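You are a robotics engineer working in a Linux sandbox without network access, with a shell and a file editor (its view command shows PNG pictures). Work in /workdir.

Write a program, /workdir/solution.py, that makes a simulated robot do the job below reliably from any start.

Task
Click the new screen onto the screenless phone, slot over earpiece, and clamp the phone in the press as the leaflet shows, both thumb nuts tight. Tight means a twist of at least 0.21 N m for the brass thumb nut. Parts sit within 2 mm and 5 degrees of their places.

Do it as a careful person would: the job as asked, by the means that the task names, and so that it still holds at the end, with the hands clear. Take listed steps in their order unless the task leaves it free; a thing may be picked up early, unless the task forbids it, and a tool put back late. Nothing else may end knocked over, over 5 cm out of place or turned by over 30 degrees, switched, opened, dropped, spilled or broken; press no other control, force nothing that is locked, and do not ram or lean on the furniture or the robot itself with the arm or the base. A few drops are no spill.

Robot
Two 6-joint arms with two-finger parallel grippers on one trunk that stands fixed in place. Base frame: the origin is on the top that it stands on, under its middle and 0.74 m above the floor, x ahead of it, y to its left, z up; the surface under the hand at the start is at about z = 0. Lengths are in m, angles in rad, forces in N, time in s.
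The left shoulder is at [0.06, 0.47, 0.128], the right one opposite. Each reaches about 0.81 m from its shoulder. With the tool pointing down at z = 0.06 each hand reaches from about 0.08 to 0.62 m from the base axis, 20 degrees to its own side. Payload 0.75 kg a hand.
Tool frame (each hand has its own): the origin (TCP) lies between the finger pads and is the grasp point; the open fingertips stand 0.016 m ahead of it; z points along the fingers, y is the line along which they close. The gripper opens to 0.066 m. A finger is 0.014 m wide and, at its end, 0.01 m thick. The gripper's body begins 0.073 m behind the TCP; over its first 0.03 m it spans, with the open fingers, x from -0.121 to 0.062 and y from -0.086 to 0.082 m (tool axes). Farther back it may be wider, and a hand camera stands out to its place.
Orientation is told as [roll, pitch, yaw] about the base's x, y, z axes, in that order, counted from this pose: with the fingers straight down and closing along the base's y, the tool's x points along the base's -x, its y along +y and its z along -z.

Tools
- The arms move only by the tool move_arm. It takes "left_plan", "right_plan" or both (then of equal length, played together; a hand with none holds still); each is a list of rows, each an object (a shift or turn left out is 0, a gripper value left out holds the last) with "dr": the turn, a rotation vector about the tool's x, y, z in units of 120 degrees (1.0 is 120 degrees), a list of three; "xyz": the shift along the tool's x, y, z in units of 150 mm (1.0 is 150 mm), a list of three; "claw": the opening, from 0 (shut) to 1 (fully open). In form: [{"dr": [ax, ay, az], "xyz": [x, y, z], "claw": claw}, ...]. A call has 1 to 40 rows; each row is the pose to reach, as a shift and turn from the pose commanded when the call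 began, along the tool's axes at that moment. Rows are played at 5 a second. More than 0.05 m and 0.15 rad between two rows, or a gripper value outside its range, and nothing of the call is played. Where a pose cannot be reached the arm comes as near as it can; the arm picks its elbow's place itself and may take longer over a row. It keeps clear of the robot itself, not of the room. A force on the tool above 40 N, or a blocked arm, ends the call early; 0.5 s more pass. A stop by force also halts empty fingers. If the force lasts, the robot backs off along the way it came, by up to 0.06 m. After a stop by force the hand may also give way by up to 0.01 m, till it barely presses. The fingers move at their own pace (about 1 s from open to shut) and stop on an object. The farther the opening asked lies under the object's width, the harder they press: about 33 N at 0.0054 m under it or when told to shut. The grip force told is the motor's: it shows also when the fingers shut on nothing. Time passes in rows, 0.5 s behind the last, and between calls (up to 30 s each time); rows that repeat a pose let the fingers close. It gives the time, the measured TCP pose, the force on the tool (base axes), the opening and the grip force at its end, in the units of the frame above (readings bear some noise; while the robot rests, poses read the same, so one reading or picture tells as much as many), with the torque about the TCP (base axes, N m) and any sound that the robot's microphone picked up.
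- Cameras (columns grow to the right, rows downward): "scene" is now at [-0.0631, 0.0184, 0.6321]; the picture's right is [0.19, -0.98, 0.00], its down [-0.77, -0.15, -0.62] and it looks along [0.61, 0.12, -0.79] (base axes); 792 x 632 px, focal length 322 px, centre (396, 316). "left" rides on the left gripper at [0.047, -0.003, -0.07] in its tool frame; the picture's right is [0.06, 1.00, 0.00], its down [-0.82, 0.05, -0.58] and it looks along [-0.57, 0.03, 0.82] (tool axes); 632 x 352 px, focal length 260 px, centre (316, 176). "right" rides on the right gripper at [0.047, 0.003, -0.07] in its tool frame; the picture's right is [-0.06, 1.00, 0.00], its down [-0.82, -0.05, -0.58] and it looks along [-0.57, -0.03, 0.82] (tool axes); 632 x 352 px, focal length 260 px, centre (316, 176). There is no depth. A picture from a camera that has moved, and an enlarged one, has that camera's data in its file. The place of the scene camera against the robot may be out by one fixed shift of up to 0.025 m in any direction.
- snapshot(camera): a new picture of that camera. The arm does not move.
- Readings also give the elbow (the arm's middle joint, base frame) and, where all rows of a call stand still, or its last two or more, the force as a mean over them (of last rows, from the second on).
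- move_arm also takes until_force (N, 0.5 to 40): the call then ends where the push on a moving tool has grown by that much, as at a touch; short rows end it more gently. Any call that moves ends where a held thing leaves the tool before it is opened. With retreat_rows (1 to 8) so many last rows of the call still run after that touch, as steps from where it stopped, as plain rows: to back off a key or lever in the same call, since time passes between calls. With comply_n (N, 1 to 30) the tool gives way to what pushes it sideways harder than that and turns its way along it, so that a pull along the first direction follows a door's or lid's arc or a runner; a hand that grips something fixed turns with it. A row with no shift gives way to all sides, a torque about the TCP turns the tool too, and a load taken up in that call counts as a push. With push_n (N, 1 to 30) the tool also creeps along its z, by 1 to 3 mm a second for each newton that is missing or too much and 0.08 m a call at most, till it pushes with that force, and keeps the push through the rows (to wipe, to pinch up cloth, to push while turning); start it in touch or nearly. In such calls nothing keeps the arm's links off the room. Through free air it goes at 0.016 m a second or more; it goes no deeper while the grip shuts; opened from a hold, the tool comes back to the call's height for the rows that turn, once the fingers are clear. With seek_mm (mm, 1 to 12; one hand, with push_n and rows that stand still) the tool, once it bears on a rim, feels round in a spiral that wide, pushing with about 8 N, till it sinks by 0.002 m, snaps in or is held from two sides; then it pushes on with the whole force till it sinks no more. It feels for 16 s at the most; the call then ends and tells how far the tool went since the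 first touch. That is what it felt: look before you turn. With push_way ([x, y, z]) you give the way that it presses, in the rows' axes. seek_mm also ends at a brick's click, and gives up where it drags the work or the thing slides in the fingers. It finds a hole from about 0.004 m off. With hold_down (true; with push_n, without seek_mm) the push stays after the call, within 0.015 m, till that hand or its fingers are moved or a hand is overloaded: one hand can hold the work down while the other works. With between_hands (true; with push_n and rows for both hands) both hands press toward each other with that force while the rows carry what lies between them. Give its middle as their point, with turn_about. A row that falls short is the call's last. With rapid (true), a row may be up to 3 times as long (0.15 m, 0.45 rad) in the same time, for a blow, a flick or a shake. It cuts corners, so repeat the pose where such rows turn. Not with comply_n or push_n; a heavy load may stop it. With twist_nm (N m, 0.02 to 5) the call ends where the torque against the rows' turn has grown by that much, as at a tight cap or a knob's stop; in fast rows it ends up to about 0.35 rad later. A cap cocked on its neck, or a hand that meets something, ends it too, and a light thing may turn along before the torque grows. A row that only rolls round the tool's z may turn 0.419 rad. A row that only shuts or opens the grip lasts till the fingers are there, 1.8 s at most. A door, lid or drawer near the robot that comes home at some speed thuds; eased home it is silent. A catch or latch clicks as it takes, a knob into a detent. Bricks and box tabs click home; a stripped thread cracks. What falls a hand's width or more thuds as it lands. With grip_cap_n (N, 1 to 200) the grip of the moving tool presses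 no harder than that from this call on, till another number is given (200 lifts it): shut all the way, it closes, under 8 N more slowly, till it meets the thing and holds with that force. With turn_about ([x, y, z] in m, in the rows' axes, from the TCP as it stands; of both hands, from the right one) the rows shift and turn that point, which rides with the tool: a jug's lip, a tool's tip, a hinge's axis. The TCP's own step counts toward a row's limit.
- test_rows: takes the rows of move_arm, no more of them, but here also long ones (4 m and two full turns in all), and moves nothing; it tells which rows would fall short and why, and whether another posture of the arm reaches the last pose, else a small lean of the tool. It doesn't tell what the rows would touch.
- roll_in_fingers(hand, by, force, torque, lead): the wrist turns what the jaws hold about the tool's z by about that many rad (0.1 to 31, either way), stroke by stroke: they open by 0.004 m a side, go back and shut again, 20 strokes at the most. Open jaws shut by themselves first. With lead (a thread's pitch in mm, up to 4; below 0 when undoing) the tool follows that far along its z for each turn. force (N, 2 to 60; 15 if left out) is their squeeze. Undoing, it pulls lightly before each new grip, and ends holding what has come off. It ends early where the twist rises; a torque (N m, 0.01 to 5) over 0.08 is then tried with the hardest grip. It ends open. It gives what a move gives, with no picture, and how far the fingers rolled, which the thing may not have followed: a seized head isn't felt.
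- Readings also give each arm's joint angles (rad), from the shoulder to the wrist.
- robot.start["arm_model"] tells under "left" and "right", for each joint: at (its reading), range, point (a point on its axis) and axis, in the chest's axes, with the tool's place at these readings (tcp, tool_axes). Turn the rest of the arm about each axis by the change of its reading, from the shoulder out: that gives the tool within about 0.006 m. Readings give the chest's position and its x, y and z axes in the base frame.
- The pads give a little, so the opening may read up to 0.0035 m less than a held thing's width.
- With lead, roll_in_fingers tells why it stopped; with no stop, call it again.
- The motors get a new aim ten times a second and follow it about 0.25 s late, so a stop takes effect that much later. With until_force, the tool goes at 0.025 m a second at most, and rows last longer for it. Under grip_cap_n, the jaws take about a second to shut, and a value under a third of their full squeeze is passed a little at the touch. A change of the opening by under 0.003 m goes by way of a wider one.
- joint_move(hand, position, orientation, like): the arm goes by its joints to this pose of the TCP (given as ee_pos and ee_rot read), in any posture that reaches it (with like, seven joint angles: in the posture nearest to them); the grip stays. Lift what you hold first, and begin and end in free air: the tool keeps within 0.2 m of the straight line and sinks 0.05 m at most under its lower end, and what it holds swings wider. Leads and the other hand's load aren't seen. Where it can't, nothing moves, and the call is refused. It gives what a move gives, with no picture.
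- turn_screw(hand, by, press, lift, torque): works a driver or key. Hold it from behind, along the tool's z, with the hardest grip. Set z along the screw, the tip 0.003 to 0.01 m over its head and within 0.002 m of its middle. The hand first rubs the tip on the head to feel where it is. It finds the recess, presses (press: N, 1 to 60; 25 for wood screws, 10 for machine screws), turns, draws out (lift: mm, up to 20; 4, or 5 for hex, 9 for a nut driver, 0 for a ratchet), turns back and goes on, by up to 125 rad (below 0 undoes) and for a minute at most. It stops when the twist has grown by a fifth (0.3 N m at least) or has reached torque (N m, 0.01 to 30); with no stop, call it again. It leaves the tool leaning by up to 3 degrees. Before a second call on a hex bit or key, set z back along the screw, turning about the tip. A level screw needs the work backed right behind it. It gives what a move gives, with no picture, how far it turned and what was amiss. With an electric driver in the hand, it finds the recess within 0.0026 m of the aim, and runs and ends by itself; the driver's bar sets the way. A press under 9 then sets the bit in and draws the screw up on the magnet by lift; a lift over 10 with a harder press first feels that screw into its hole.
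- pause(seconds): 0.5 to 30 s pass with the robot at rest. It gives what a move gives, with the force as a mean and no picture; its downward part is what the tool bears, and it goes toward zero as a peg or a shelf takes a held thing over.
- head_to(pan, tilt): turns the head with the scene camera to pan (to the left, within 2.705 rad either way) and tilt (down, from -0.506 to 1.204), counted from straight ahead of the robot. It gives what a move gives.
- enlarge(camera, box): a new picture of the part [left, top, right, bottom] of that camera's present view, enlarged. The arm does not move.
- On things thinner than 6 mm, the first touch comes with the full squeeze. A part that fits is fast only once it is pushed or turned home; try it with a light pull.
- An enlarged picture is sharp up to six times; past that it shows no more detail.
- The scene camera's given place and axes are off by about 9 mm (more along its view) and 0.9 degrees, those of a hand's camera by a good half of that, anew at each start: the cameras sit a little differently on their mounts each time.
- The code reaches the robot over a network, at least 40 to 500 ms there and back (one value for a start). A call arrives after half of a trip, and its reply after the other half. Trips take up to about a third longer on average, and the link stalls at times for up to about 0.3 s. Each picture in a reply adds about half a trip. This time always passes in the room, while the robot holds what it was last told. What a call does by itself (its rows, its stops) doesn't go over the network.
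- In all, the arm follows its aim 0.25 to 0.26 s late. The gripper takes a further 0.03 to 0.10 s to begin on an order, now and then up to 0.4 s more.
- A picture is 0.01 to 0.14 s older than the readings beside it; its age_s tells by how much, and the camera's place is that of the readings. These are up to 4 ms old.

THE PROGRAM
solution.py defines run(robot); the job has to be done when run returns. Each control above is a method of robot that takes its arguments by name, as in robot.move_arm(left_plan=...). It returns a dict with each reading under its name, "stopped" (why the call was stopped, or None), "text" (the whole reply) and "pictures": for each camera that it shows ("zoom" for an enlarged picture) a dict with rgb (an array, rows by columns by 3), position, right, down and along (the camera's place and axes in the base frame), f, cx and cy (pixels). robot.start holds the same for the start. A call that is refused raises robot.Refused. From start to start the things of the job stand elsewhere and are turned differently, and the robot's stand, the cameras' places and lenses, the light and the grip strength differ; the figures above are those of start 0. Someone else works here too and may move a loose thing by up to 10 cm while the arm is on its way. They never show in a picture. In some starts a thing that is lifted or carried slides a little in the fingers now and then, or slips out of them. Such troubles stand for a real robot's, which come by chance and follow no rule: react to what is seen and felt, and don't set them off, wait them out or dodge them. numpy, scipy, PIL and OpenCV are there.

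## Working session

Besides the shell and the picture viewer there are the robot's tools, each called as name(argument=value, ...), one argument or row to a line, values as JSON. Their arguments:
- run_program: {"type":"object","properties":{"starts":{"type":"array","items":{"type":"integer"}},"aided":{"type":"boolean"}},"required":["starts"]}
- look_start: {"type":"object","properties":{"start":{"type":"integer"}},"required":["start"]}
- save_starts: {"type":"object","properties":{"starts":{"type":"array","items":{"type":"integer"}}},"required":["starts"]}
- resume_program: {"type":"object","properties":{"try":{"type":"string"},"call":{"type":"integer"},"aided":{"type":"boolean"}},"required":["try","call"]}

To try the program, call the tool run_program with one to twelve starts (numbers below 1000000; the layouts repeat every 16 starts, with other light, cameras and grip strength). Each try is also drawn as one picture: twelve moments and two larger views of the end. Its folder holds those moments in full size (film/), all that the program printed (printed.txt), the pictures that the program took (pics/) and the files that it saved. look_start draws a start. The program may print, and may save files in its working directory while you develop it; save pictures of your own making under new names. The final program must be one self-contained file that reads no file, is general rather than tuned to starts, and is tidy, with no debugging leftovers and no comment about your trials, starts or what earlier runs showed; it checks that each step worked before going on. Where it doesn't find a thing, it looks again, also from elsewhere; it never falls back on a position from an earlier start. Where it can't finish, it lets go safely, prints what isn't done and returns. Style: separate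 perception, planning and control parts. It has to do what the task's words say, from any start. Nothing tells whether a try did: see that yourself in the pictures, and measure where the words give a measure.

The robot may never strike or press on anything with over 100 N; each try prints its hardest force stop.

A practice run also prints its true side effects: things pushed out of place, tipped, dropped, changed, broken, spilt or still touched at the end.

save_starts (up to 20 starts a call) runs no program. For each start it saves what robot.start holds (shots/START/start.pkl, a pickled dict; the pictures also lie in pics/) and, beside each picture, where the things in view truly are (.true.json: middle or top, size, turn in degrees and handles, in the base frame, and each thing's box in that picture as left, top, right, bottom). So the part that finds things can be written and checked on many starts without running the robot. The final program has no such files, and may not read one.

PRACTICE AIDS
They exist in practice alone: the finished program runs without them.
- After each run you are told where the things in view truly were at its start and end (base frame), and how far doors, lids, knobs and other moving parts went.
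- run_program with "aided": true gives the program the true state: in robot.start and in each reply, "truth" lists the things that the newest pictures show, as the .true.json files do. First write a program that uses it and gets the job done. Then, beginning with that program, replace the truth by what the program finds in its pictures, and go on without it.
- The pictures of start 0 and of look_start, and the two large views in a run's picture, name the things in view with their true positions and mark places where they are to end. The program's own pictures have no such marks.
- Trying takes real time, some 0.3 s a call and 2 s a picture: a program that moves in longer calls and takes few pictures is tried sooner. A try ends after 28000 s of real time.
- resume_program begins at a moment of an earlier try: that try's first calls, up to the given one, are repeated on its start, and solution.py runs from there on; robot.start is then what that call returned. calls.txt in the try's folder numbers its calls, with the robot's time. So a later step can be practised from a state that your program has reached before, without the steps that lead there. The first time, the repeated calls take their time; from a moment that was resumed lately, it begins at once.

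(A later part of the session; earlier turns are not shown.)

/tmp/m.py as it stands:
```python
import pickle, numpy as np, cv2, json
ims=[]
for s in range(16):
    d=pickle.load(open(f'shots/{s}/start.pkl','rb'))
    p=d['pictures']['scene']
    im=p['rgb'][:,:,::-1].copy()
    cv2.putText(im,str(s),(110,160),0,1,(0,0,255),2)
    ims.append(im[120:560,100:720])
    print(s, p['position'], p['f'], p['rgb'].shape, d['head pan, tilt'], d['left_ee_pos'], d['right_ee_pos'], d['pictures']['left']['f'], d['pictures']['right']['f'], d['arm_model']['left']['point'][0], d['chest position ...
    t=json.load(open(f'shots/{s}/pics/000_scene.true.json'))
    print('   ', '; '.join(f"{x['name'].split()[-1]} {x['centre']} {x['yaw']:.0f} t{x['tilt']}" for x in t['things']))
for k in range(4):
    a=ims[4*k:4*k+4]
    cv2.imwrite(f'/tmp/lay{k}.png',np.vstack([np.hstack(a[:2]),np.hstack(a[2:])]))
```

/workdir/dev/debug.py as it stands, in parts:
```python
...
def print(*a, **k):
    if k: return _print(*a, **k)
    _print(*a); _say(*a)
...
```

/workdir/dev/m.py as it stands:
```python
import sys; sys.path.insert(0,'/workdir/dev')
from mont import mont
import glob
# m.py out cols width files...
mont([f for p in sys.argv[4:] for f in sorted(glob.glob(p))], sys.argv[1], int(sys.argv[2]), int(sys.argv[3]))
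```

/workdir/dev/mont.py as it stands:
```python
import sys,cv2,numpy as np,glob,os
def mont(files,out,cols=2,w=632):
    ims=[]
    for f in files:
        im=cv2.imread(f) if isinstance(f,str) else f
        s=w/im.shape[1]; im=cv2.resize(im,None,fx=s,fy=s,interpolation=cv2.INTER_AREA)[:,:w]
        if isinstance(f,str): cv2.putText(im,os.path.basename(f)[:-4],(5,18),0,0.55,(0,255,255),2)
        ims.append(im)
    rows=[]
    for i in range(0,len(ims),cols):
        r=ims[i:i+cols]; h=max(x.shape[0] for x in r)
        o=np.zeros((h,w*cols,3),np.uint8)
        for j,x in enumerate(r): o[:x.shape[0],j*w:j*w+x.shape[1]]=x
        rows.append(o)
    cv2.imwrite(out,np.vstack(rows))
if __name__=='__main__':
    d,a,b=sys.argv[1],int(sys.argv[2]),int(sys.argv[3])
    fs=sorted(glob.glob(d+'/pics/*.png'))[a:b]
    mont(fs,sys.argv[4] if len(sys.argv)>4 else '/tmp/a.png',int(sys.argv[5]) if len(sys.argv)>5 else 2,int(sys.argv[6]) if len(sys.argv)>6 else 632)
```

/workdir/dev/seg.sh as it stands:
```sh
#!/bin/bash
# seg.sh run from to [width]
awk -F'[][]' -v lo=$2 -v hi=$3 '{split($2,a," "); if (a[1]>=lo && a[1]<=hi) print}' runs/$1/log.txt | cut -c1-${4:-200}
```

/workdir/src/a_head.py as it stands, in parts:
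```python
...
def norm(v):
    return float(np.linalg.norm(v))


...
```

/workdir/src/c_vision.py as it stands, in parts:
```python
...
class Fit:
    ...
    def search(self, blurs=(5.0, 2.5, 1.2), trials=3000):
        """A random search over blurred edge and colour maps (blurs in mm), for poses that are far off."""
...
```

View /tmp/a.png

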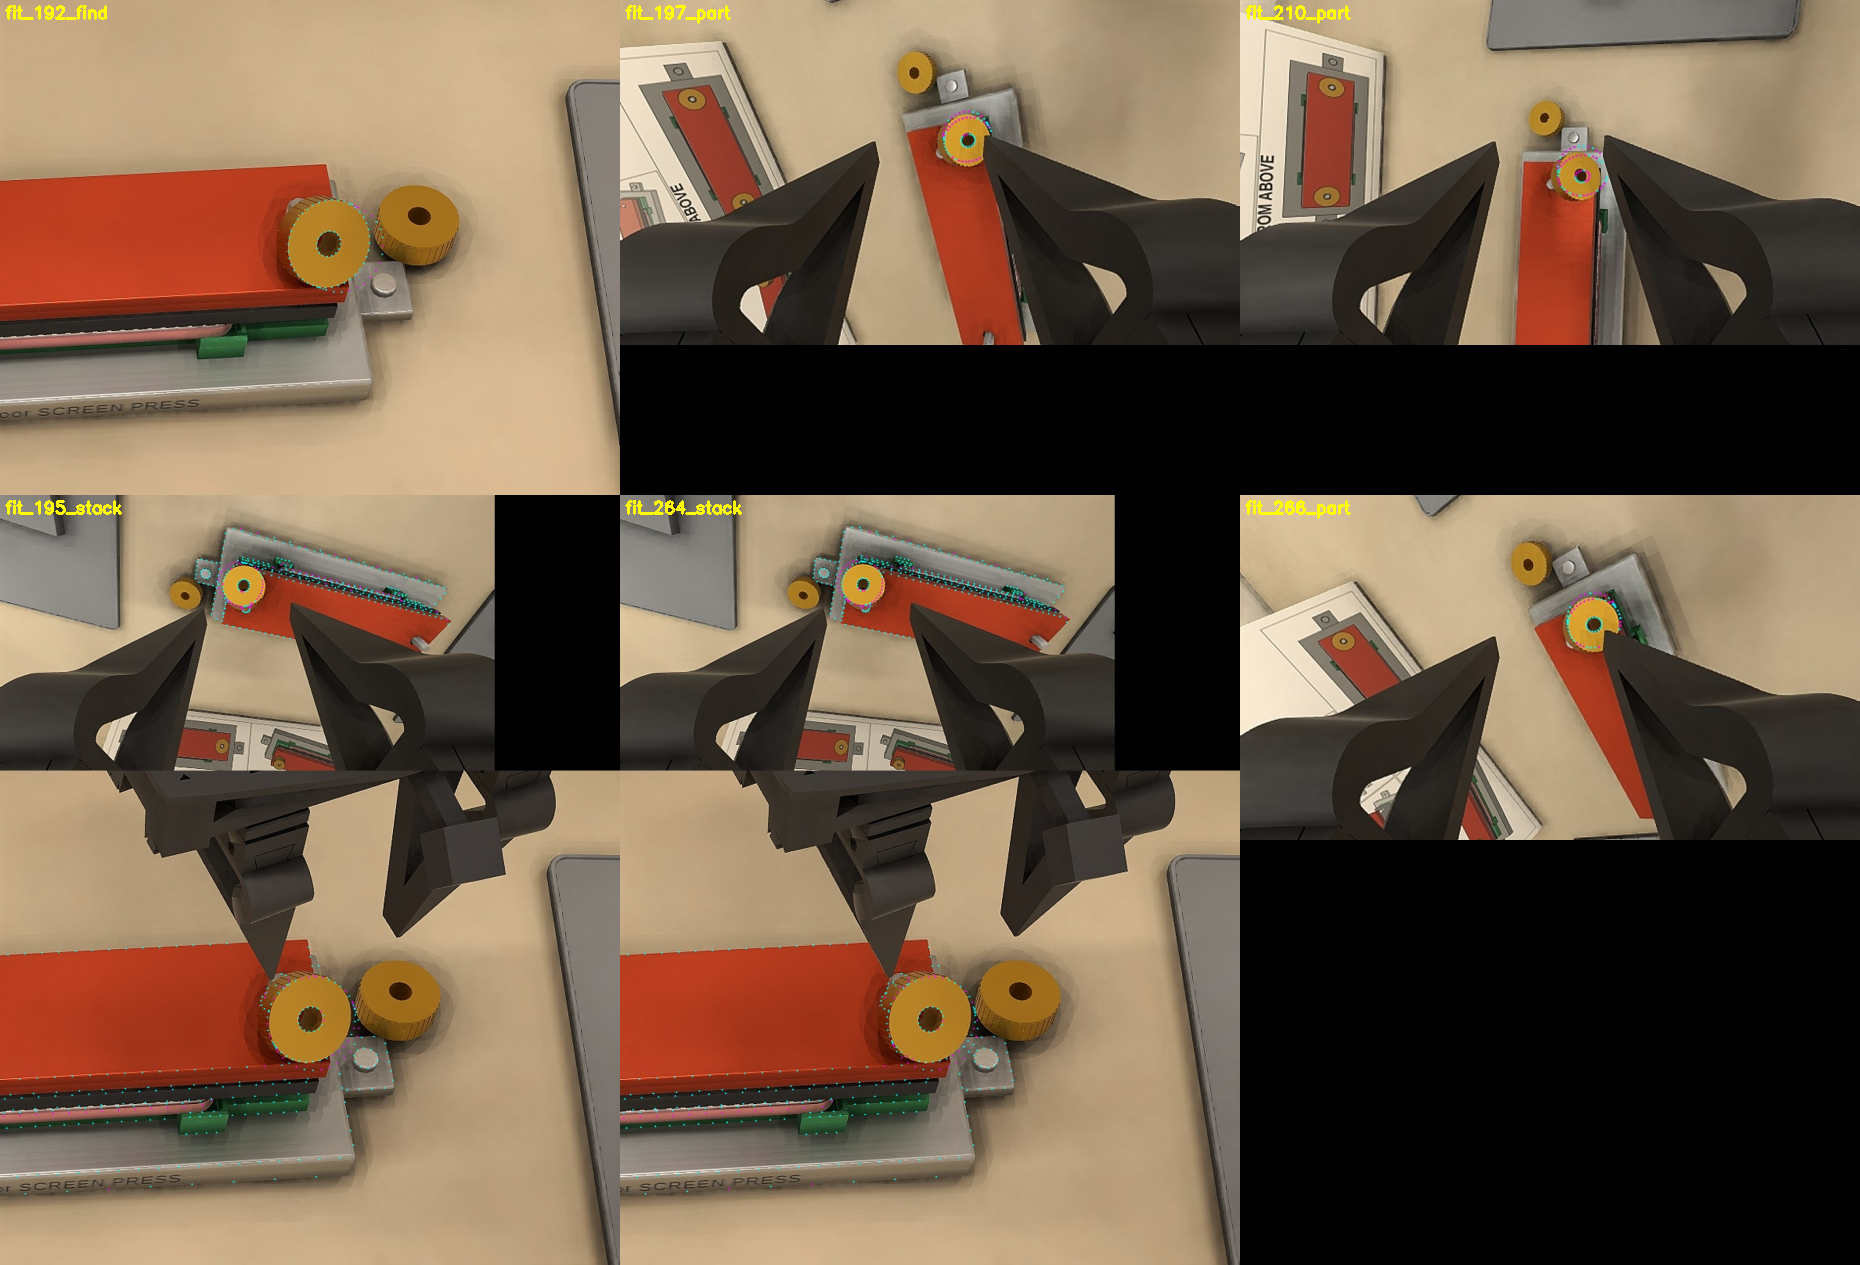

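```bash
cd /workdir && dev/seg.sh 045_start228 204 330 200 | grep -vE "travel/park|back_out|c\.press" | cut -c1-190; cd runs/045_start228; python3 ../../dev/m.py /tmp/a.png 3 620 fit_213_find.jpg fit_216_stack.jpg fit_219_part.jpg fit_232_part.jpg fit_286_stack.jpg fit_326_stack.jpg
```

```text
[204 1462s]     l grip/pick/attempt 1 rows; at (475.8 89.9 19.1 | 0.1 -9.8 -60.1) lag [ 1.  -0.4  0.7 -2.2 -1.   2. ] F [0.6, -1.0, -0.2] Tz 0.02 gap 29.0
[205 1467s]     move_arm stopped: stopped in row 8 (left hand): the held thing left the tool; the commanded pose is now the measured one ['stopped in row 8 (left hand): the held thing left t
[206 1469s] Trying again: the left arm was stopped in row 8 (left hand): the held thing left the tool.
[213 1498s] find nut True (473.1 127.2 22.0 | -179.9 -1.4 -0.0) f.nut:0.91/103
[214 1509s]     l travel/inspect 37 rows; at (467.9 128.2 61.8 | -0.2 5.0 -180.0) lag [ 0.3 -1.4  2.5 -3.4  1.3  1.7] F [-0.7, -0.7, 0.1] Tz -0.01 gap 44.4
[216 1518s] stack nut True {} hand moved (-2.26 -0.07 -0.00 | -0.30 0.42 -0.50) err (-0.91 -4.02 -0.72 | -2.97 -1.60 -4.27)
[216 1518s]        part moved (6.20 -1.10 5.28 | 0.53 -1.73 0.00) in press (-34.6 -153.7 16.3 | -179.6 0.0 -89.6) in hand (-7.6 0.0 -45.8 | -179.5 5.4 180.0)
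[218 1539s]     l travel/pick 51 rows; at (473.7 124.1 79.1 | 0.1 -45.9 44.0) lag [-0.7  1.9 -0.1  1.9 -2.7 -0.7] F [-0.2, 0.2, -1.2] Tz -0.06 gap 44.4
[219 1542s] part nut False {} hand moved (0.00 0.00 0.00 | 0.00 0.00 0.00) err (0.44 6.77 10.05 | -1.52 3.51 -2.90)
[219 1542s]        
[219 1542s]        tip in part [  2.4   -2.12 -48.42]
[219 1542s] Trying again: the nut is not where it was.
[226 1574s] find nut True (473.7 127.3 21.3 | -179.5 -1.0 -0.0) f.nut:0.93/103
[227 1585s]     l travel/inspect 37 rows; at (469.2 127.2 61.2 | -0.2 5.0 -179.8) lag [ 0.5  3.8 -6.8 -2.6  5.   3.9] F [1.3, -0.3, -0.8] Tz 0.01 gap 44.4
[229 1594s] stack nut True {} hand moved (-1.83 0.37 -1.48 | -0.08 1.32 -0.21) err (-2.68 -3.59 -2.28 | -3.04 -0.28 -4.44)
[229 1594s]        part moved (3.49 -0.78 4.70 | 0.37 0.67 0.00) in press (-35.1 -152.4 17.8 | -179.1 -2.9 -89.8) in hand (-4.1 -0.7 -45.0 | -179.3 3.3 179.8)
[231 1611s]     l travel/pick 48 rows; at (472.4 124.2 80.5 | 0.2 -45.8 45.3) lag [-0.8 -0.5  0.1  3.3  1.9 -1.5] F [-0.6, 0.2, -0.4] Tz -0.08 gap 44.4
[232 1613s] part nut False {} hand moved (0.00 0.00 0.00 | 0.00 0.00 0.00) err (0.26 6.39 9.42 | -1.39 3.43 -2.95)
[232 1613s]        c.nut:0.42/26
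[232 1613s]        tip in part [  4.69  -3.32 -48.19]
[232 1613s] Trying again: the nut is not where it was.
[239 1640s] find nut True (473.9 127.3 21.0 | -179.5 -0.9 -0.0) f.nut:0.93/103
[240 1649s]     l travel/inspect 37 rows; at (468.4 128.6 59.2 | -0.1 4.8 -179.7) lag [-1.5  1.2  3.4  1.2  0.2  3.2] F [-1.6, 1.9, -0.5] Tz -0.02 gap 44.4
[242 1658s] stack nut True {} hand moved (0.56 -0.32 -0.41 | -0.04 -0.06 0.07) err (-2.08 -3.83 -2.86 | -3.16 -0.32 -4.28)
[242 1658s]        part moved (2.09 -0.33 3.82 | 0.16 1.09 0.00) in press (-34.8 -152.7 17.2 | -179.3 -1.8 -90.1) in hand (-4.2 1.0 -42.4 | -179.5 2.8 179.7)
[244 1685s]     l travel/pick 46 rows; at (473.3 123.1 79.0 | 0.2 -45.7 48.7) lag [ -1.2   7.5 -12.1   6.    5.3  -2.8] F [2.6, -4.3, -0.5] Tz 0.07 gap 44.4
[245 1687s] part nut True {} hand moved (3.70 1.42 -3.28 | -0.44 -4.08 0.28) err (3.48 6.85 6.06 | -1.98 -0.62 -2.37)
[245 1687s]        c.nut:0.71/30
[245 1687s]        tip in part [  0.14  -0.11 -47.75]
[246 1691s]     l go/pick 5 rows; at (472.6 123.5 47.4 | -0.0 -45.5 48.7) lag [-1.   0.9  1.5  7.7 -3.9  1.8] F [0.8, -1.3, -0.7] Tz 0.02 gap 44.4
[247 1693s] part nut True {} hand moved (-1.84 0.14 1.13 | 0.16 0.14 -0.14) err (0.63 7.28 6.59 | -1.80 -0.27 -2.89)
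[247 1693s]        c.nut:0.80/93
[247 1693s]        tip in part [  3.45  -3.65 -16.22]
[248 1696s]     l go/pick 8 rows; at (472.4 124.4 19.2 | 0.3 -45.9 48.7) lag [-0.6  2.3 -1.4  4.1  3.7  1.2] F [-3.0, 3.6, -0.7] Tz -0.11 gap 44.4
[249 1699s]     l nudge/settle 3 rows; at (473.0 122.2 22.1 | -0.1 -45.6 48.8) lag [ 0.5 -0.1 -7.8  3.4  4.1 -1.8] F [1.9, -2.6, 0.0] Tz 0.07 gap 44.4
[250 1701s]     l nudge/settle 3 rows; at (473.0 123.7 20.4 | 0.0 -45.9 48.9) lag [-0.4  0.5 -2.   2.4  2.1  3.5] F [-0.9, 1.0, -0.5] Tz 0.01 gap 44.4
[251 1704s]     l grip/pick/put_aside 1 rows; at (473.0 123.6 20.5 | 0.0 -45.9 48.9) lag [-0.6  0.4 -2.2  2.9  1.8  2.1] F [-1.1, 1.5, -1.0] Tz 0.04 gap 28.7
[252 1714s]     l travel/carry 31 rows; at (242.4 111.1 35.7 | 0.6 36.7 -71.0) lag [ 1.5  4.3 -1.5 -1.4  7.3  3.9] F [0.2, -0.2, -1.1] Tz -0.03 gap 28.7
[253 1718s]     l go/set_down 6 rows; at (242.3 111.4 23.3 | 0.3 36.6 -71.4) lag [ 1.4 -2.4  1.  -1.2  9.4 -1.8] F [-0.9, 2.4, 3.3] Tz -0.04 gap 28.7
[254 1722s]     l grip/let_go/set_down 1 rows; at (240.2 109.3 22.6 | 0.6 36.3 -71.2) lag [ 7.9 -1.6 -0.3 -0.4  5.   5.3] F [-0.1, -0.5, 0.3] Tz -0.02 gap 35.9
[255 1726s]     l go/let_go 5 rows; at (240.1 110.5 55.2 | 0.8 37.0 -71.2) lag [ 0.4  7.7 -0.7 -3.1  4.9  0.2] F [1.1, -1.5, 0.4] Tz -0.01 gap 36.0
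[261 1770s] find nut True (238.6 130.5 10.6 | 90.4 -0.1 18.6) f.nut:0.83/103
[262 1784s]     l travel/inspect 21 rows; at (247.5 117.3 65.2 | 0.2 -0.1 18.9) lag [ 0.1  2.4  0.5 -1.9  1.3  4.9] F [0.5, -0.9, 0.1] Tz 0.0 gap 43.7
[264 1793s] stack nut True {} hand moved (-5.97 -2.73 -18.52 | -2.97 11.06 0.17) err (-7.12 0.57 -19.98 | -1.81 13.78 -4.02)
[264 1793s]        part moved (2.17 2.13 -0.56 | 0.50 0.67 0.01) in press (-32.4 87.0 33.7 | 94.2 11.0 -70.5) in hand (-2.0 15.7 -52.5 | 90.7 -0.0 0.4)
[265 1827s]     l travel/pick 22 rows; at (243.0 112.8 101.1 | 0.1 32.4 -71.1) lag [-0.3  2.7 -0.  -1.4  4.6  2.5] F [-0.1, 1.4, -0.8] Tz -0.02 gap 43.7
[266 1830s] part nut True {} hand moved (6.24 -3.14 -16.51 | -0.17 1.72 0.96) err (11.32 -2.37 -17.36 | 4.44 1.42 -0.02)
[266 1830s]        c.nut:0.80/95
[266 1830s]        tip in part [-16.91  72.66   4.93]
[267 1833s]     l go/pick 6 rows; at (242.2 112.4 69.1 | 0.0 32.5 -71.1) lag [ 0.9  4.8 -0.1  1.1  3.9  4.1] F [1.9, -2.5, -0.9] Tz 0.02 gap 43.7
[268 1836s] part nut True {} hand moved (1.70 -1.34 -0.65 | 0.32 0.41 -0.37) err (11.90 -3.77 -16.11 | 4.84 1.66 -1.16)
[268 1836s]        c.nut:0.61/58
[268 1836s]        tip in part [-7.15 25.45  3.91]
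[269 1840s]     l go/pick 8 rows; at (240.5 111.6 40.3 | -0.1 32.2 -71.6) lag [ 5.6  2.   2.8  1.  -0.4  0.1] F [-0.9, 1.6, 0.3] Tz -0.03 gap 43.6
[270 1844s]     l nudge/settle 3 rows; at (240.2 111.8 40.9 | -0.2 32.5 -71.5) lag [5.7 1.1 2.9 1.4 2.2 1.1] F [-1.3, 1.6, -1.0] Tz -0.05 gap 43.7
[271 1848s]     l nudge/settle 3 rows; at (240.5 110.8 42.6 | -0.3 32.4 -71.7) lag [ 6.3 -0.6 -1.3  0.6  4.1 -1.1] F [-1.9, 1.6, 0.0] Tz -0.07 gap 43.6
[272 1852s]     l nudge/settle 3 rows; at (240.4 110.9 42.1 | -0.3 32.4 -71.7) lag [ 6.5  0.5 -1.   0.5  4.3  1. ] F [-2.1, 2.3, 0.1] Tz -0.04 gap 43.7
[273 1855s]     l grip/pick/put_aside 1 rows; at (241.7 111.4 42.1 | -0.1 32.4 -71.3) lag [ 3.   1.6 -2.4 -1.4  4.9  4.5] F [-0.9, 1.5, -0.1] Tz 0.01 gap 28.5
[274 1868s]     l travel/carry 35 rows; at (194.0 195.6 35.2 | -0.5 -51.3 19.4) lag [-3.4 -1.3 -4.1  3.9  0.1  0.3] F [0.2, 1.8, -0.3] Tz 0.01 gap 28.0
[275 1872s]     l go/set_down 6 rows; at (192.6 194.1 23.9 | -0.5 -51.9 18.7) lag [ 6.  -7.6 -5.3 -1.7 11.1 -4.9] F [-3.7, 2.0, 9.4] Tz 0.09 gap 28.5
[276 1875s]     l grip/let_go/set_down 1 rows; at (193.4 193.5 21.7 | -1.1 -51.0 19.6) lag [-1.5 -7.8 -5.   1.7 -3.8 -1.6] F [-0.5, -0.8, 0.5] Tz 0.0 gap 35.2
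[277 1878s]     l go/let_go 5 rows; at (192.4 193.1 55.7 | -1.2 -50.7 19.8) lag [ 0.2  1.  -1.8  6.  -3.5  0.6] F [0.0, -0.1, 0.2] Tz -0.01 gap 35.2
[283 1906s] find nut True (199.7 197.1 15.4 | 179.4 0.2 -0.0) f.nut:0.99/102
[284 1913s]     l travel/inspect 18 rows; at (205.0 197.1 57.0 | 0.1 0.1 0.4) lag [-3.9 -1.8 -5.   0.1  7.7  2.1] F [-0.6, 1.0, 0.0] Tz -0.01 gap 44.2
[286 1922s] stack nut False {} hand moved (0.00 0.00 0.00 | 0.00 0.00 0.00) err (-0.54 2.19 -7.17 | 0.57 4.40 -4.84)
[286 1922s]        part moved (0.00 0.00 0.00 | 0.00 0.00 0.00) in press (34.5 124.1 15.8 | 179.5 0.4 -90.0) in hand (-5.2 0.1 -41.7 | 179.4 0.2 -0.4)
[287 1970s]     l travel/pick 23 rows; at (194.9 193.5 79.7 | 0.2 -45.9 36.7) lag [-1.5  3.6 -3.3  4.1  1.7  1.1] F [0.1, -2.8, -0.5] Tz 0.03 gap 44.2
[288 1973s] part nut True {} hand moved (6.49 0.76 -1.32 | 0.58 -1.55 -0.64) err (2.79 10.45 2.28 | -3.53 0.48 -3.59)
[288 1973s]        c.nut:0.64/45
[288 1973s]        tip in part [ -2.59   1.52 -46.89]
[289 1976s]     l go/pick 4 rows; at (194.8 193.5 48.6 | 0.2 -45.9 36.5) lag [-1.3  2.7 -2.1  3.9 -0.2 -0.8] F [-0.9, -0.4, -1.0] Tz -0.03 gap 44.2
[290 1978s] part nut True {} hand moved (-0.71 -0.08 3.12 | -0.04 -0.09 0.05) err (1.60 10.38 5.29 | -3.52 0.38 -3.86)
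[290 1978s]        c.nut:0.73/88
[290 1978s]        tip in part [  4.14  -2.96 -17.7 ]
[291 1982s]     l go/pick 8 rows; at (196.5 193.6 19.4 | -0.1 -45.9 37.1) lag [-6.7  4.1 -4.   3.  -0.6  2.5] F [0.2, -1.1, -0.4] Tz 0.02 gap 44.2
[292 1984s]     l nudge/settle 3 rows; at (196.2 193.9 20.8 | 0.0 -46.3 36.9) lag [-3.7 -0.8 -0.3 -0.5  1.6  2. ] F [-0.3, -0.9, 0.1] Tz 0.08 gap 44.2
[293 1987s]     l grip/pick/put_aside 1 rows; at (195.8 193.9 20.7 | 0.3 -46.2 36.7) lag [-3.2 -0.6 -1.6  3.   2.  -1.6] F [0.7, 2.8, -0.4] Tz -0.04 gap 29.0
[294 1998s]     l travel/carry 33 rows; at (162.1 189.4 35.2 | 0.6 35.8 -83.1) lag [-3.1  1.4 -1.3 -0.6 -0.5  1.1] F [0.1, -1.3, -0.5] Tz 0.03 gap 29.0
[295 2002s]     l go/set_down 6 rows; at (163.4 188.9 24.0 | 0.8 35.7 -83.1) lag [-4.5 -4.9 -6.4 -4.2 10.  -1.2] F [1.7, -2.6, 10.4] Tz 0.06 gap 28.3
[296 2005s]     l grip/let_go/set_down 1 rows; at (164.6 188.6 23.5 | 1.1 35.5 -82.8) lag [-5.6 -4.9 -6.  -8.   5.2  1.8] F [2.5, -2.4, 7.7] Tz 0.02 gap 34.7
[297 2008s]     l go/let_go 5 rows; at (164.4 189.8 55.5 | 0.9 35.9 -83.0) lag [-0.8  6.1  4.5  0.4 -4.2 -2.6] F [0.0, -0.6, -1.3] Tz -0.03 gap 35.3
[303 2057s] find nut False (163.1 193.5 18.3 | 102.5 53.0 -163.1) f.nut:0.27/97
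[304 2078s]     l travel/locate 18 rows; at (114.8 193.7 165.5 | 0.2 0.0 0.2) lag [-5.5  2.7 -1.5 -0.5  2.1 -1.2] F [0.2, 0.6, 0.1] Tz -0.04 gap 66.1
[305 2088s] find nut True (160.5 195.8 17.8 | -91.1 0.1 5.7) c.nut:0.32/100
[306 2097s]     l travel/inspect 9 rows; at (164.9 212.0 72.8 | 0.1 -0.2 6.0) lag [-2.9  3.7 -1.7 -5.8 -2.3  5.5] F [0.9, -1.6, -1.7] Tz -0.03 gap 44.0
[308 2105s] stack nut True {} hand moved (-1.12 0.39 4.22 | 0.89 -0.89 -0.09) err (0.15 2.39 -1.76 | 1.00 3.26 -4.82)
[308 2105s]        part moved (0.51 -1.40 -3.03 | -4.02 -0.30 0.00) in press (30.0 160.5 15.8 | -95.9 -0.7 -83.9) in hand (-5.8 -18.6 -53.4 | -95.1 0.3 -0.0)
[309 2113s]     l travel/pick 22 rows; at (163.2 202.8 86.3 | 0.1 -14.8 -83.7) lag [-1.5 -0.2  1.5 -5.6  1.1  6.1] F [0.1, 0.3, -0.7] Tz 0.03 gap 44.0
[310 2116s] part nut True {} hand moved (5.80 -0.12 0.15 | 0.21 -5.94 1.07) err (6.30 -0.31 -4.22 | 2.27 -6.65 -4.20)
[310 2116s]        c.nut:0.84/86
[310 2116s]        tip in part [  1.6 -54.3   8.2]
[311 2120s]     l go/pick 5 rows; at (163.8 202.3 55.5 | 0.0 -15.3 -83.9) lag [-6.3 -2.2  4.2  2.6 -6.6 -7.2] F [0.8, -1.8, -0.5] Tz -0.01 gap 44.0
[312 2122s] part nut True {} hand moved (-2.06 -0.41 0.23 | 0.06 -0.53 0.16) err (4.19 -0.10 -3.68 | 2.39 -6.51 -4.24)
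[312 2122s]        c.nut:0.86/86
[312 2122s]        tip in part [  1.44 -24.84   4.45]
[313 2126s]     l go/pick 8 rows; at (162.0 202.3 25.3 | 0.1 -14.6 -84.1) lag [ 3.4  4.5  0.6 -7.  -0.1  6.8] F [-0.2, 0.7, -2.5] Tz -0.07 gap 44.0
[314 2129s]     l nudge/settle 3 rows; at (162.8 200.8 27.6 | 0.2 -15.2 -84.1) lag [-1.9 -1.3 -1.4  2.7 -2.3 -3.5] F [-0.4, -0.4, -0.4] Tz 0.02 gap 44.0
[315 2132s]     l grip/pick/put_aside 1 rows; at (162.9 200.7 27.6 | 0.3 -15.2 -84.2) lag [-1.3 -0.9 -1.5  1.5 -2.6 -3.9] F [0.4, -0.5, 0.9] Tz -0.01 gap 28.2
[316 2140s]     l travel/carry 19 rows; at (183.0 149.5 34.3 | 0.3 36.0 -84.0) lag [-2.8  2.5 -0.8 -3.6  2.6  1.1] F [0.2, 0.0, -0.9] Tz -0.04 gap 28.2
[317 2145s]     l go/set_down 6 rows; at (182.7 149.4 26.6 | 0.4 35.8 -84.0) lag [ -1.2 -13.4  -2.2  -4.7  15.8   1.5] F [0.1, 2.5, 13.0] Tz 0.0 gap 28.2
[318 2149s]     l grip/let_go/set_down 1 rows; at (186.4 149.9 26.3 | 0.2 35.5 -84.2) lag [-10.9 -15.3  -0.9  -6.5   9.3  -9.4] F [1.3, 0.9, 10.1] Tz 0.01 gap 35.0
[319 2152s]     l go/let_go 5 rows; at (185.9 150.8 58.9 | -0.1 35.8 -84.3) lag [-0.3  4.6  3.4  1.9 -2.2 -1.5] F [0.9, -1.8, 0.3] Tz 0.02 gap 35.2
[323 2168s] find nut True (185.2 152.7 -1.3 | 0.2 -0.0 -0.0) f.nut:0.99/81
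[324 2175s]     l travel/inspect 21 rows; at (189.9 152.7 70.4 | 0.2 -0.2 0.2) lag [ 1.2  2.1 -1.9 -6.6  1.5  7.3] F [0.1, -0.3, -0.9] Tz -0.04 gap 44.4
[326 2184s] stack nut False {} hand moved (0.00 0.00 0.00 | 0.00 0.00 0.00) err (-1.50 2.54 -7.20 | 0.47 5.72 -4.62)
[326 2184s]        part moved (0.00 0.00 0.00 | 0.00 0.00 0.00) in press (-9.9 138.7 -1.0 | 0.3 0.1 -90.0) in hand (-5.0 -0.2 -71.7 | -0.0 0.2 -0.2)
[326 2184s] plan nut ('0.06', 'left', 'grasp', '(0.0 0.0 17.8 | 0.0 0.0 0.0)', 'goal', '(323.9 78.7 55.0 | 0.0 0.0 -60.0)')
[327 2192s]     l travel/pick 20 rows; at (185.8 151.9 77.9 | -0.1 0.2 -74.6) lag [-3.9  3.9 -5.5  2.5  4.2  2.1] F [-0.1, 0.8, -0.8] Tz 0.03 gap 44.4
[328 2194s] part nut True {} hand moved (1.15 0.81 2.05 | 0.37 -0.56 -0.07) err (4.54 -0.22 -0.99 | 4.06 -2.15 -4.17)
[328 2194s]        c.nut:0.92/78
[328 2194s]        tip in part [-4.29  1.61 60.  ]
[329 2198s]     l go/pick 5 rows; at (186.3 153.8 37.9 | 0.2 0.3 -74.7) lag [-3.4  2.5  0.2 -5.3  2.   4.9] F [-0.2, 1.1, -0.3] Tz 0.0 gap 44.4
[330 2200s] part nut True {} hand moved (-0.67 -0.54 0.01 | 0.03 0.24 -0.00) err (3.52 -0.01 -0.93 | 3.81 -1.92 -4.50)
[330 2200s]        c.nut:0.94/78
[330 2200s]        tip in part [-4.35  1.49 22.13]
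```

View /tmp/a.png

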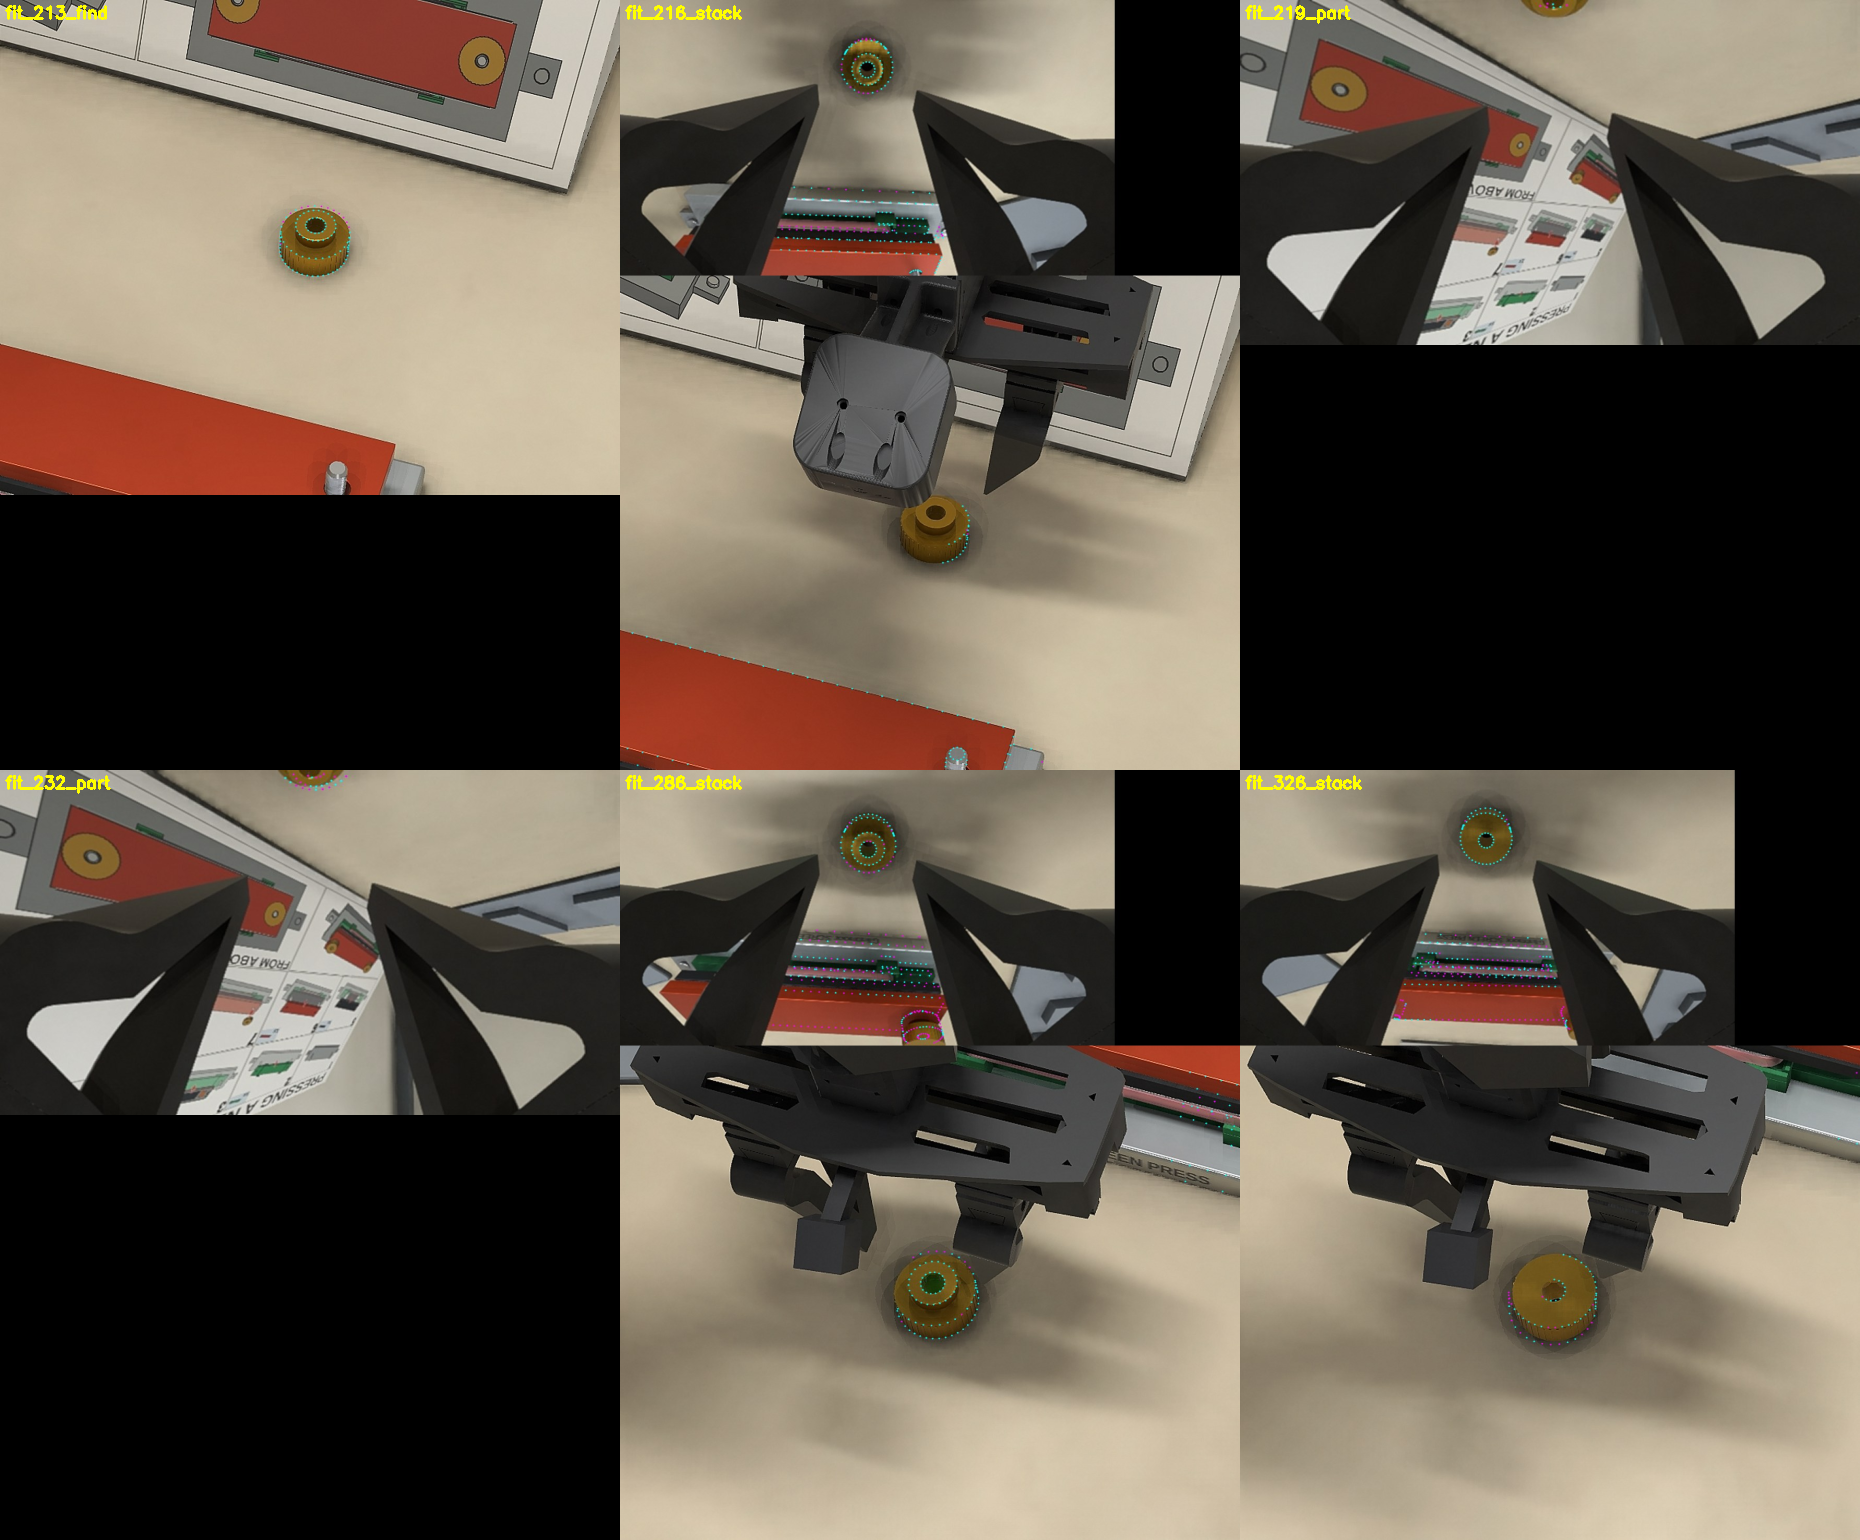

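```bash
cd /workdir && python3 - <<'E'
import glob,re,numpy as np
rows=[]
for f in sorted(glob.glob('runs/04[0-5]_*/log.txt')):
    for l in open(f):
        m=re.search(r'(stack|nut|part) (\w+) True .*hand moved \((.*?) \| (.*?)\)',l)
        if m:
            a=np.linalg.norm([float(x) for x in m[3].split()]); b=np.linalg.norm([float(x) for x in m[4].split()])
            rows.append((m[1],a,b,f.split('/')[1],l[:5],m[2]))
for k in ('stack','nut','part'):
    r=[x for x in rows if x[0]==k]; print(k,len(r))
    print(' shift',[(round(x[1],1),round(x[2],1),x[3],x[4],x[5]) for x in sorted(r,key=lambda x:-x[1])[:7]])
    print(' turn',[(round(x[1],1),round(x[2],1),x[3],x[4],x[5]) for x in sorted(r,key=lambda x:-x[2])[:7]])
E
ls runs/045_start222/pics | grep -E "^(18[7-9]|19|20)" | grep png | tr '\n' ' '; cat dev/util.py | head -40
```

```text
stack 1054
 shift [(np.float64(19.6), np.float64(11.5), '045_start228', '[264 ', 'nut'), (np.float64(12.4), np.float64(9.0), '040_start117', '[864 ', 'plate'), (np.float64(11.8), np.float64(4.4), '044_start105', '[148 ', 'pad'), (np.float64(10.5), np.float64(3.6), '044_start105', '[172 ', 'pad'), (np.float64(10.4), np.float64(2.6), '040_start115', '[273 ', 'nut'), (np.float64(10.2), np.float64(2.1), '045_start211', '[ 61 ', 'phone'), (np.float64(10.2), np.float64(1.9), '040_start117', '[858 ', 'plate')]
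 turn [(np.float64(19.6), np.float64(11.5), '045_start228', '[264 ', 'nut'), (np.float64(12.4), np.float64(9.0), '040_start117', '[864 ', 'plate'), (np.float64(7.7), np.float64(4.9), '040_start117', '[926 ', 'nut'), (np.float64(11.8), np.float64(4.4), '044_start105', '[148 ', 'pad'), (np.float64(4.3), np.float64(4.3), '045_start228', '[337 ', 'nut'), (np.float64(5.6), np.float64(3.6), '040_start117', '[353 ', 'plate'), (np.float64(10.5), np.float64(3.6), '044_start105', '[172 ', 'pad')]
nut 106
 shift [(np.float64(3.7), np.float64(1.9), '045_start228', '[373 ', 'nut'), (np.float64(1.9), np.float64(0.9), '040_start104', '[363 ', 'nut'), (np.float64(1.7), np.float64(0.9), '045_start222', '[345 ', 'nut'), (np.float64(1.7), np.float64(1.1), '044_start106', '[169 ', 'nut'), (np.float64(1.7), np.float64(1.0), '040_start115', '[318 ', 'nut'), (np.float64(1.6), np.float64(0.7), '045_start228', '[168 ', 'nut'), (np.float64(1.5), np.float64(0.7), '040_start117', '[1050', 'nut')]
 turn [(np.float64(3.7), np.float64(1.9), '045_start228', '[373 ', 'nut'), (np.float64(0.6), np.float64(1.2), '045_start222', '[318 ', 'nut'), (np.float64(1.7), np.float64(1.1), '044_start106', '[169 ', 'nut'), (np.float64(0.4), np.float64(1.0), '045_start222', '[290 ', 'nut'), (np.float64(1.7), np.float64(1.0), '040_start115', '[318 ', 'nut'), (np.float64(1.7), np.float64(0.9), '045_start222', '[345 ', 'nut'), (np.float64(1.0), np.float64(0.9), '040_start104', '[507 ', 'nut')]
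part 418
 shift [(np.float64(17.9), np.float64(2.0), '045_start228', '[266 ', 'nut'), (np.float64(17.2), np.float64(3.5), '044_start109', '[ 40 ', 'phone'), (np.float64(13.7), np.float64(7.1), '040_start117', '[ 43 ', 'phone'), (np.float64(12.8), np.float64(7.1), '045_start213', '[ 43 ', 'phone'), (np.float64(11.2), np.float64(1.4), '040_start117', '[ 16 ', 'mould'), (np.float64(11.1), np.float64(5.0), '045_start210', '[ 18 ', 'mould'), (np.float64(9.9), np.float64(1.8), '040_start115', '[275 ', 'nut')]
 turn [(np.float64(5.6), np.float64(8.7), '045_start222', '[268 ', 'nut'), (np.float64(3.6), np.float64(7.2), '044_start119', '[ 41 ', 'phone'), (np.float64(13.7), np.float64(7.1), '040_start117', '[ 43 ', 'phone'), (np.float64(12.8), np.float64(7.1), '045_start213', '[ 43 ', 'phone'), (np.float64(9.4), np.float64(6.1), '040_start114', '[ 18 ', 'mould'), (np.float64(5.8), np.float64(6.0), '045_start228', '[310 ', 'nut'), (np.float64(4.0), np.float64(6.0), '040_start113', '[ 44 ', 'phone')]
187_left.png 190_left.png 191_zoom.png 194_left.png 195_zoom.png 197_left.png 198_zoom.png 200_left.png 201_zoom.png 206_left.png 207_zoom.png import sys; sys.path.insert(0,'/workdir/dev')
import numpy as np, cv2, json, glob, os, pickle
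from mont import mont
def load(path):
    path=path.replace('.png','')
    d=json.load(open(path+'.json')); d={k:(np.array(v) if isinstance(v,list) else v) for k,v in d.items()}
    d['rgb']=cv2.imread(path+'.png')[:,:,::-1].copy(); d['name']=path.split('/')[-3][:3]+'/'+os.path.basename(path)
    return d
def pic(run,n):
    return load(glob.glob(f'/workdir/runs/{run:03d}_*/pics/{n:03d}_*.png')[0])
def srcs(*names):
    return ''.join(open(n).read() for n in names)
def campose(p):
    T=np.eye(4); R=np.c_[p['right'],p['down'],p['along']]; U,_,V=np.linalg.svd(R); T[:3,:3]=U@V; T[:3,3]=p['position']; return T
def draw(view,sights,scale=1,crop=None):
    im=np.clip(view.rgb[:,:,::-1],0,255).astype(np.uint8).copy()
    if scale!=1: im=cv2.resize(im,None,fx=scale,fy=scale,interpolation=cv2.INTER_CUBIC)
    for s in sights:
        if s.view is not view: continue
        good=(s.trust>0)&(np.abs(s.misses())<np.maximum(0.9,0.35*s.per_mm))
        for p,g in zip(s.pixels,good):
            q=(p+0.5)*scale-0.5
            cv2.circle(im,(int(q[0]*16),int(q[1]*16)),16,(255,255,0) if g else (255,0,255),-1,cv2.LINE_AA,4)
    return im
```

```bash
cd /workdir && sed -n 184,212p runs/045_start222/calls.txt | tr '\n' ';'; ls runs/045_start222/pics | grep png | tr '\n' ' ' | cut -c600-2400
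```

```text
184 477.3 s move_arm;185 479.6 s move_arm;186 485.2 s move_arm;187 486.9 s joint_move;188 487.8 s snapshot;189 489.4 s enlarge;190 492.1 s enlarge;191 494.3 s enlarge;192 497.6 s enlarge;193 522.6 s move_arm;194 523.5 s snapshot;195 524.8 s enlarge;196 532.6 s move_arm;197 533.5 s snapshot;198 535.8 s move_arm;199 541.4 s move_arm;200 543.0 s joint_move;201 543.9 s snapshot;202 545.3 s enlarge;203 547.4 s enlarge;204 550.9 s enlarge;205 553.9 s enlarge;206 583.6 s move_arm;207 584.5 s snapshot;208 585.9 s enlarge;209 599.3 s move_arm;210 600.2 s snapshot;211 602.6 s move_arm;212 608.5 s move_arm;_right.png 117_zoom.png 119_right.png 122_right.png 126_right.png 129_right.png 130_zoom.png 136_right.png 137_zoom.png 141_right.png 142_zoom.png 145_right.png 146_zoom.png 150_right.png 151_zoom.png 156_left.png 158_left.png 163_left.png 165_left.png 166_zoom.png 168_left.png 169_zoom.png 172_left.png 173_zoom.png 177_left.png 178_zoom.png 181_left.png 183_left.png 187_left.png 190_left.png 191_zoom.png 194_left.png 195_zoom.png 197_left.png 198_zoom.png 200_left.png 201_zoom.png 206_left.png 207_zoom.png 211_right.png 214_right.png 218_right.png 224_scene.png 225_zoom.png 226_zoom.png 227_zoom.png 228_zoom.png 231_right.png 232_zoom.png 234_right.png 238_scene.png 239_zoom.png 240_zoom.png 241_zoom.png 242_zoom.png 245_right.png 246_zoom.png 248_right.png 252_scene.png 253_zoom.png 254_zoom.png 255_zoom.png 256_zoom.png 259_right.png 260_zoom.png 262_right.png 264_right.png 268_scene.png 269_zoom.png 270_zoom.png 271_zoom.png 272_zoom.png 275_right.png 276_zoom.png 278_right.png 282_scene.png 283_zoom.png 284_zoom.png 285_zoom.png 286_zoom.png 288_right.png 290_zoom.png 292_right.png 294_right.png 298_scene.png 299_zoom.png 300_zoom.png 301_zoom.png 302_zoom.png 305_right.png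 306_zoom.png 308_right.png 310_right.png 315_right.png 317_right.png 318_zoom.png 322_right.png 323_zoom.png 325_right.png 326_zoom.png 329_right.png 330_zoom.png 332_right.png 333_zoom.png 362_right.png 363_zoom.png 365_right.png 367_right.png 371_right.png 373_right.png 374_zoom.png 377_right.png 378_zoom.png 381_right.png 382_zoom.png 385_right.png 386_zoom.png 390_left.png 391_zoom.png 420_left.png 421_zoom.png 
```

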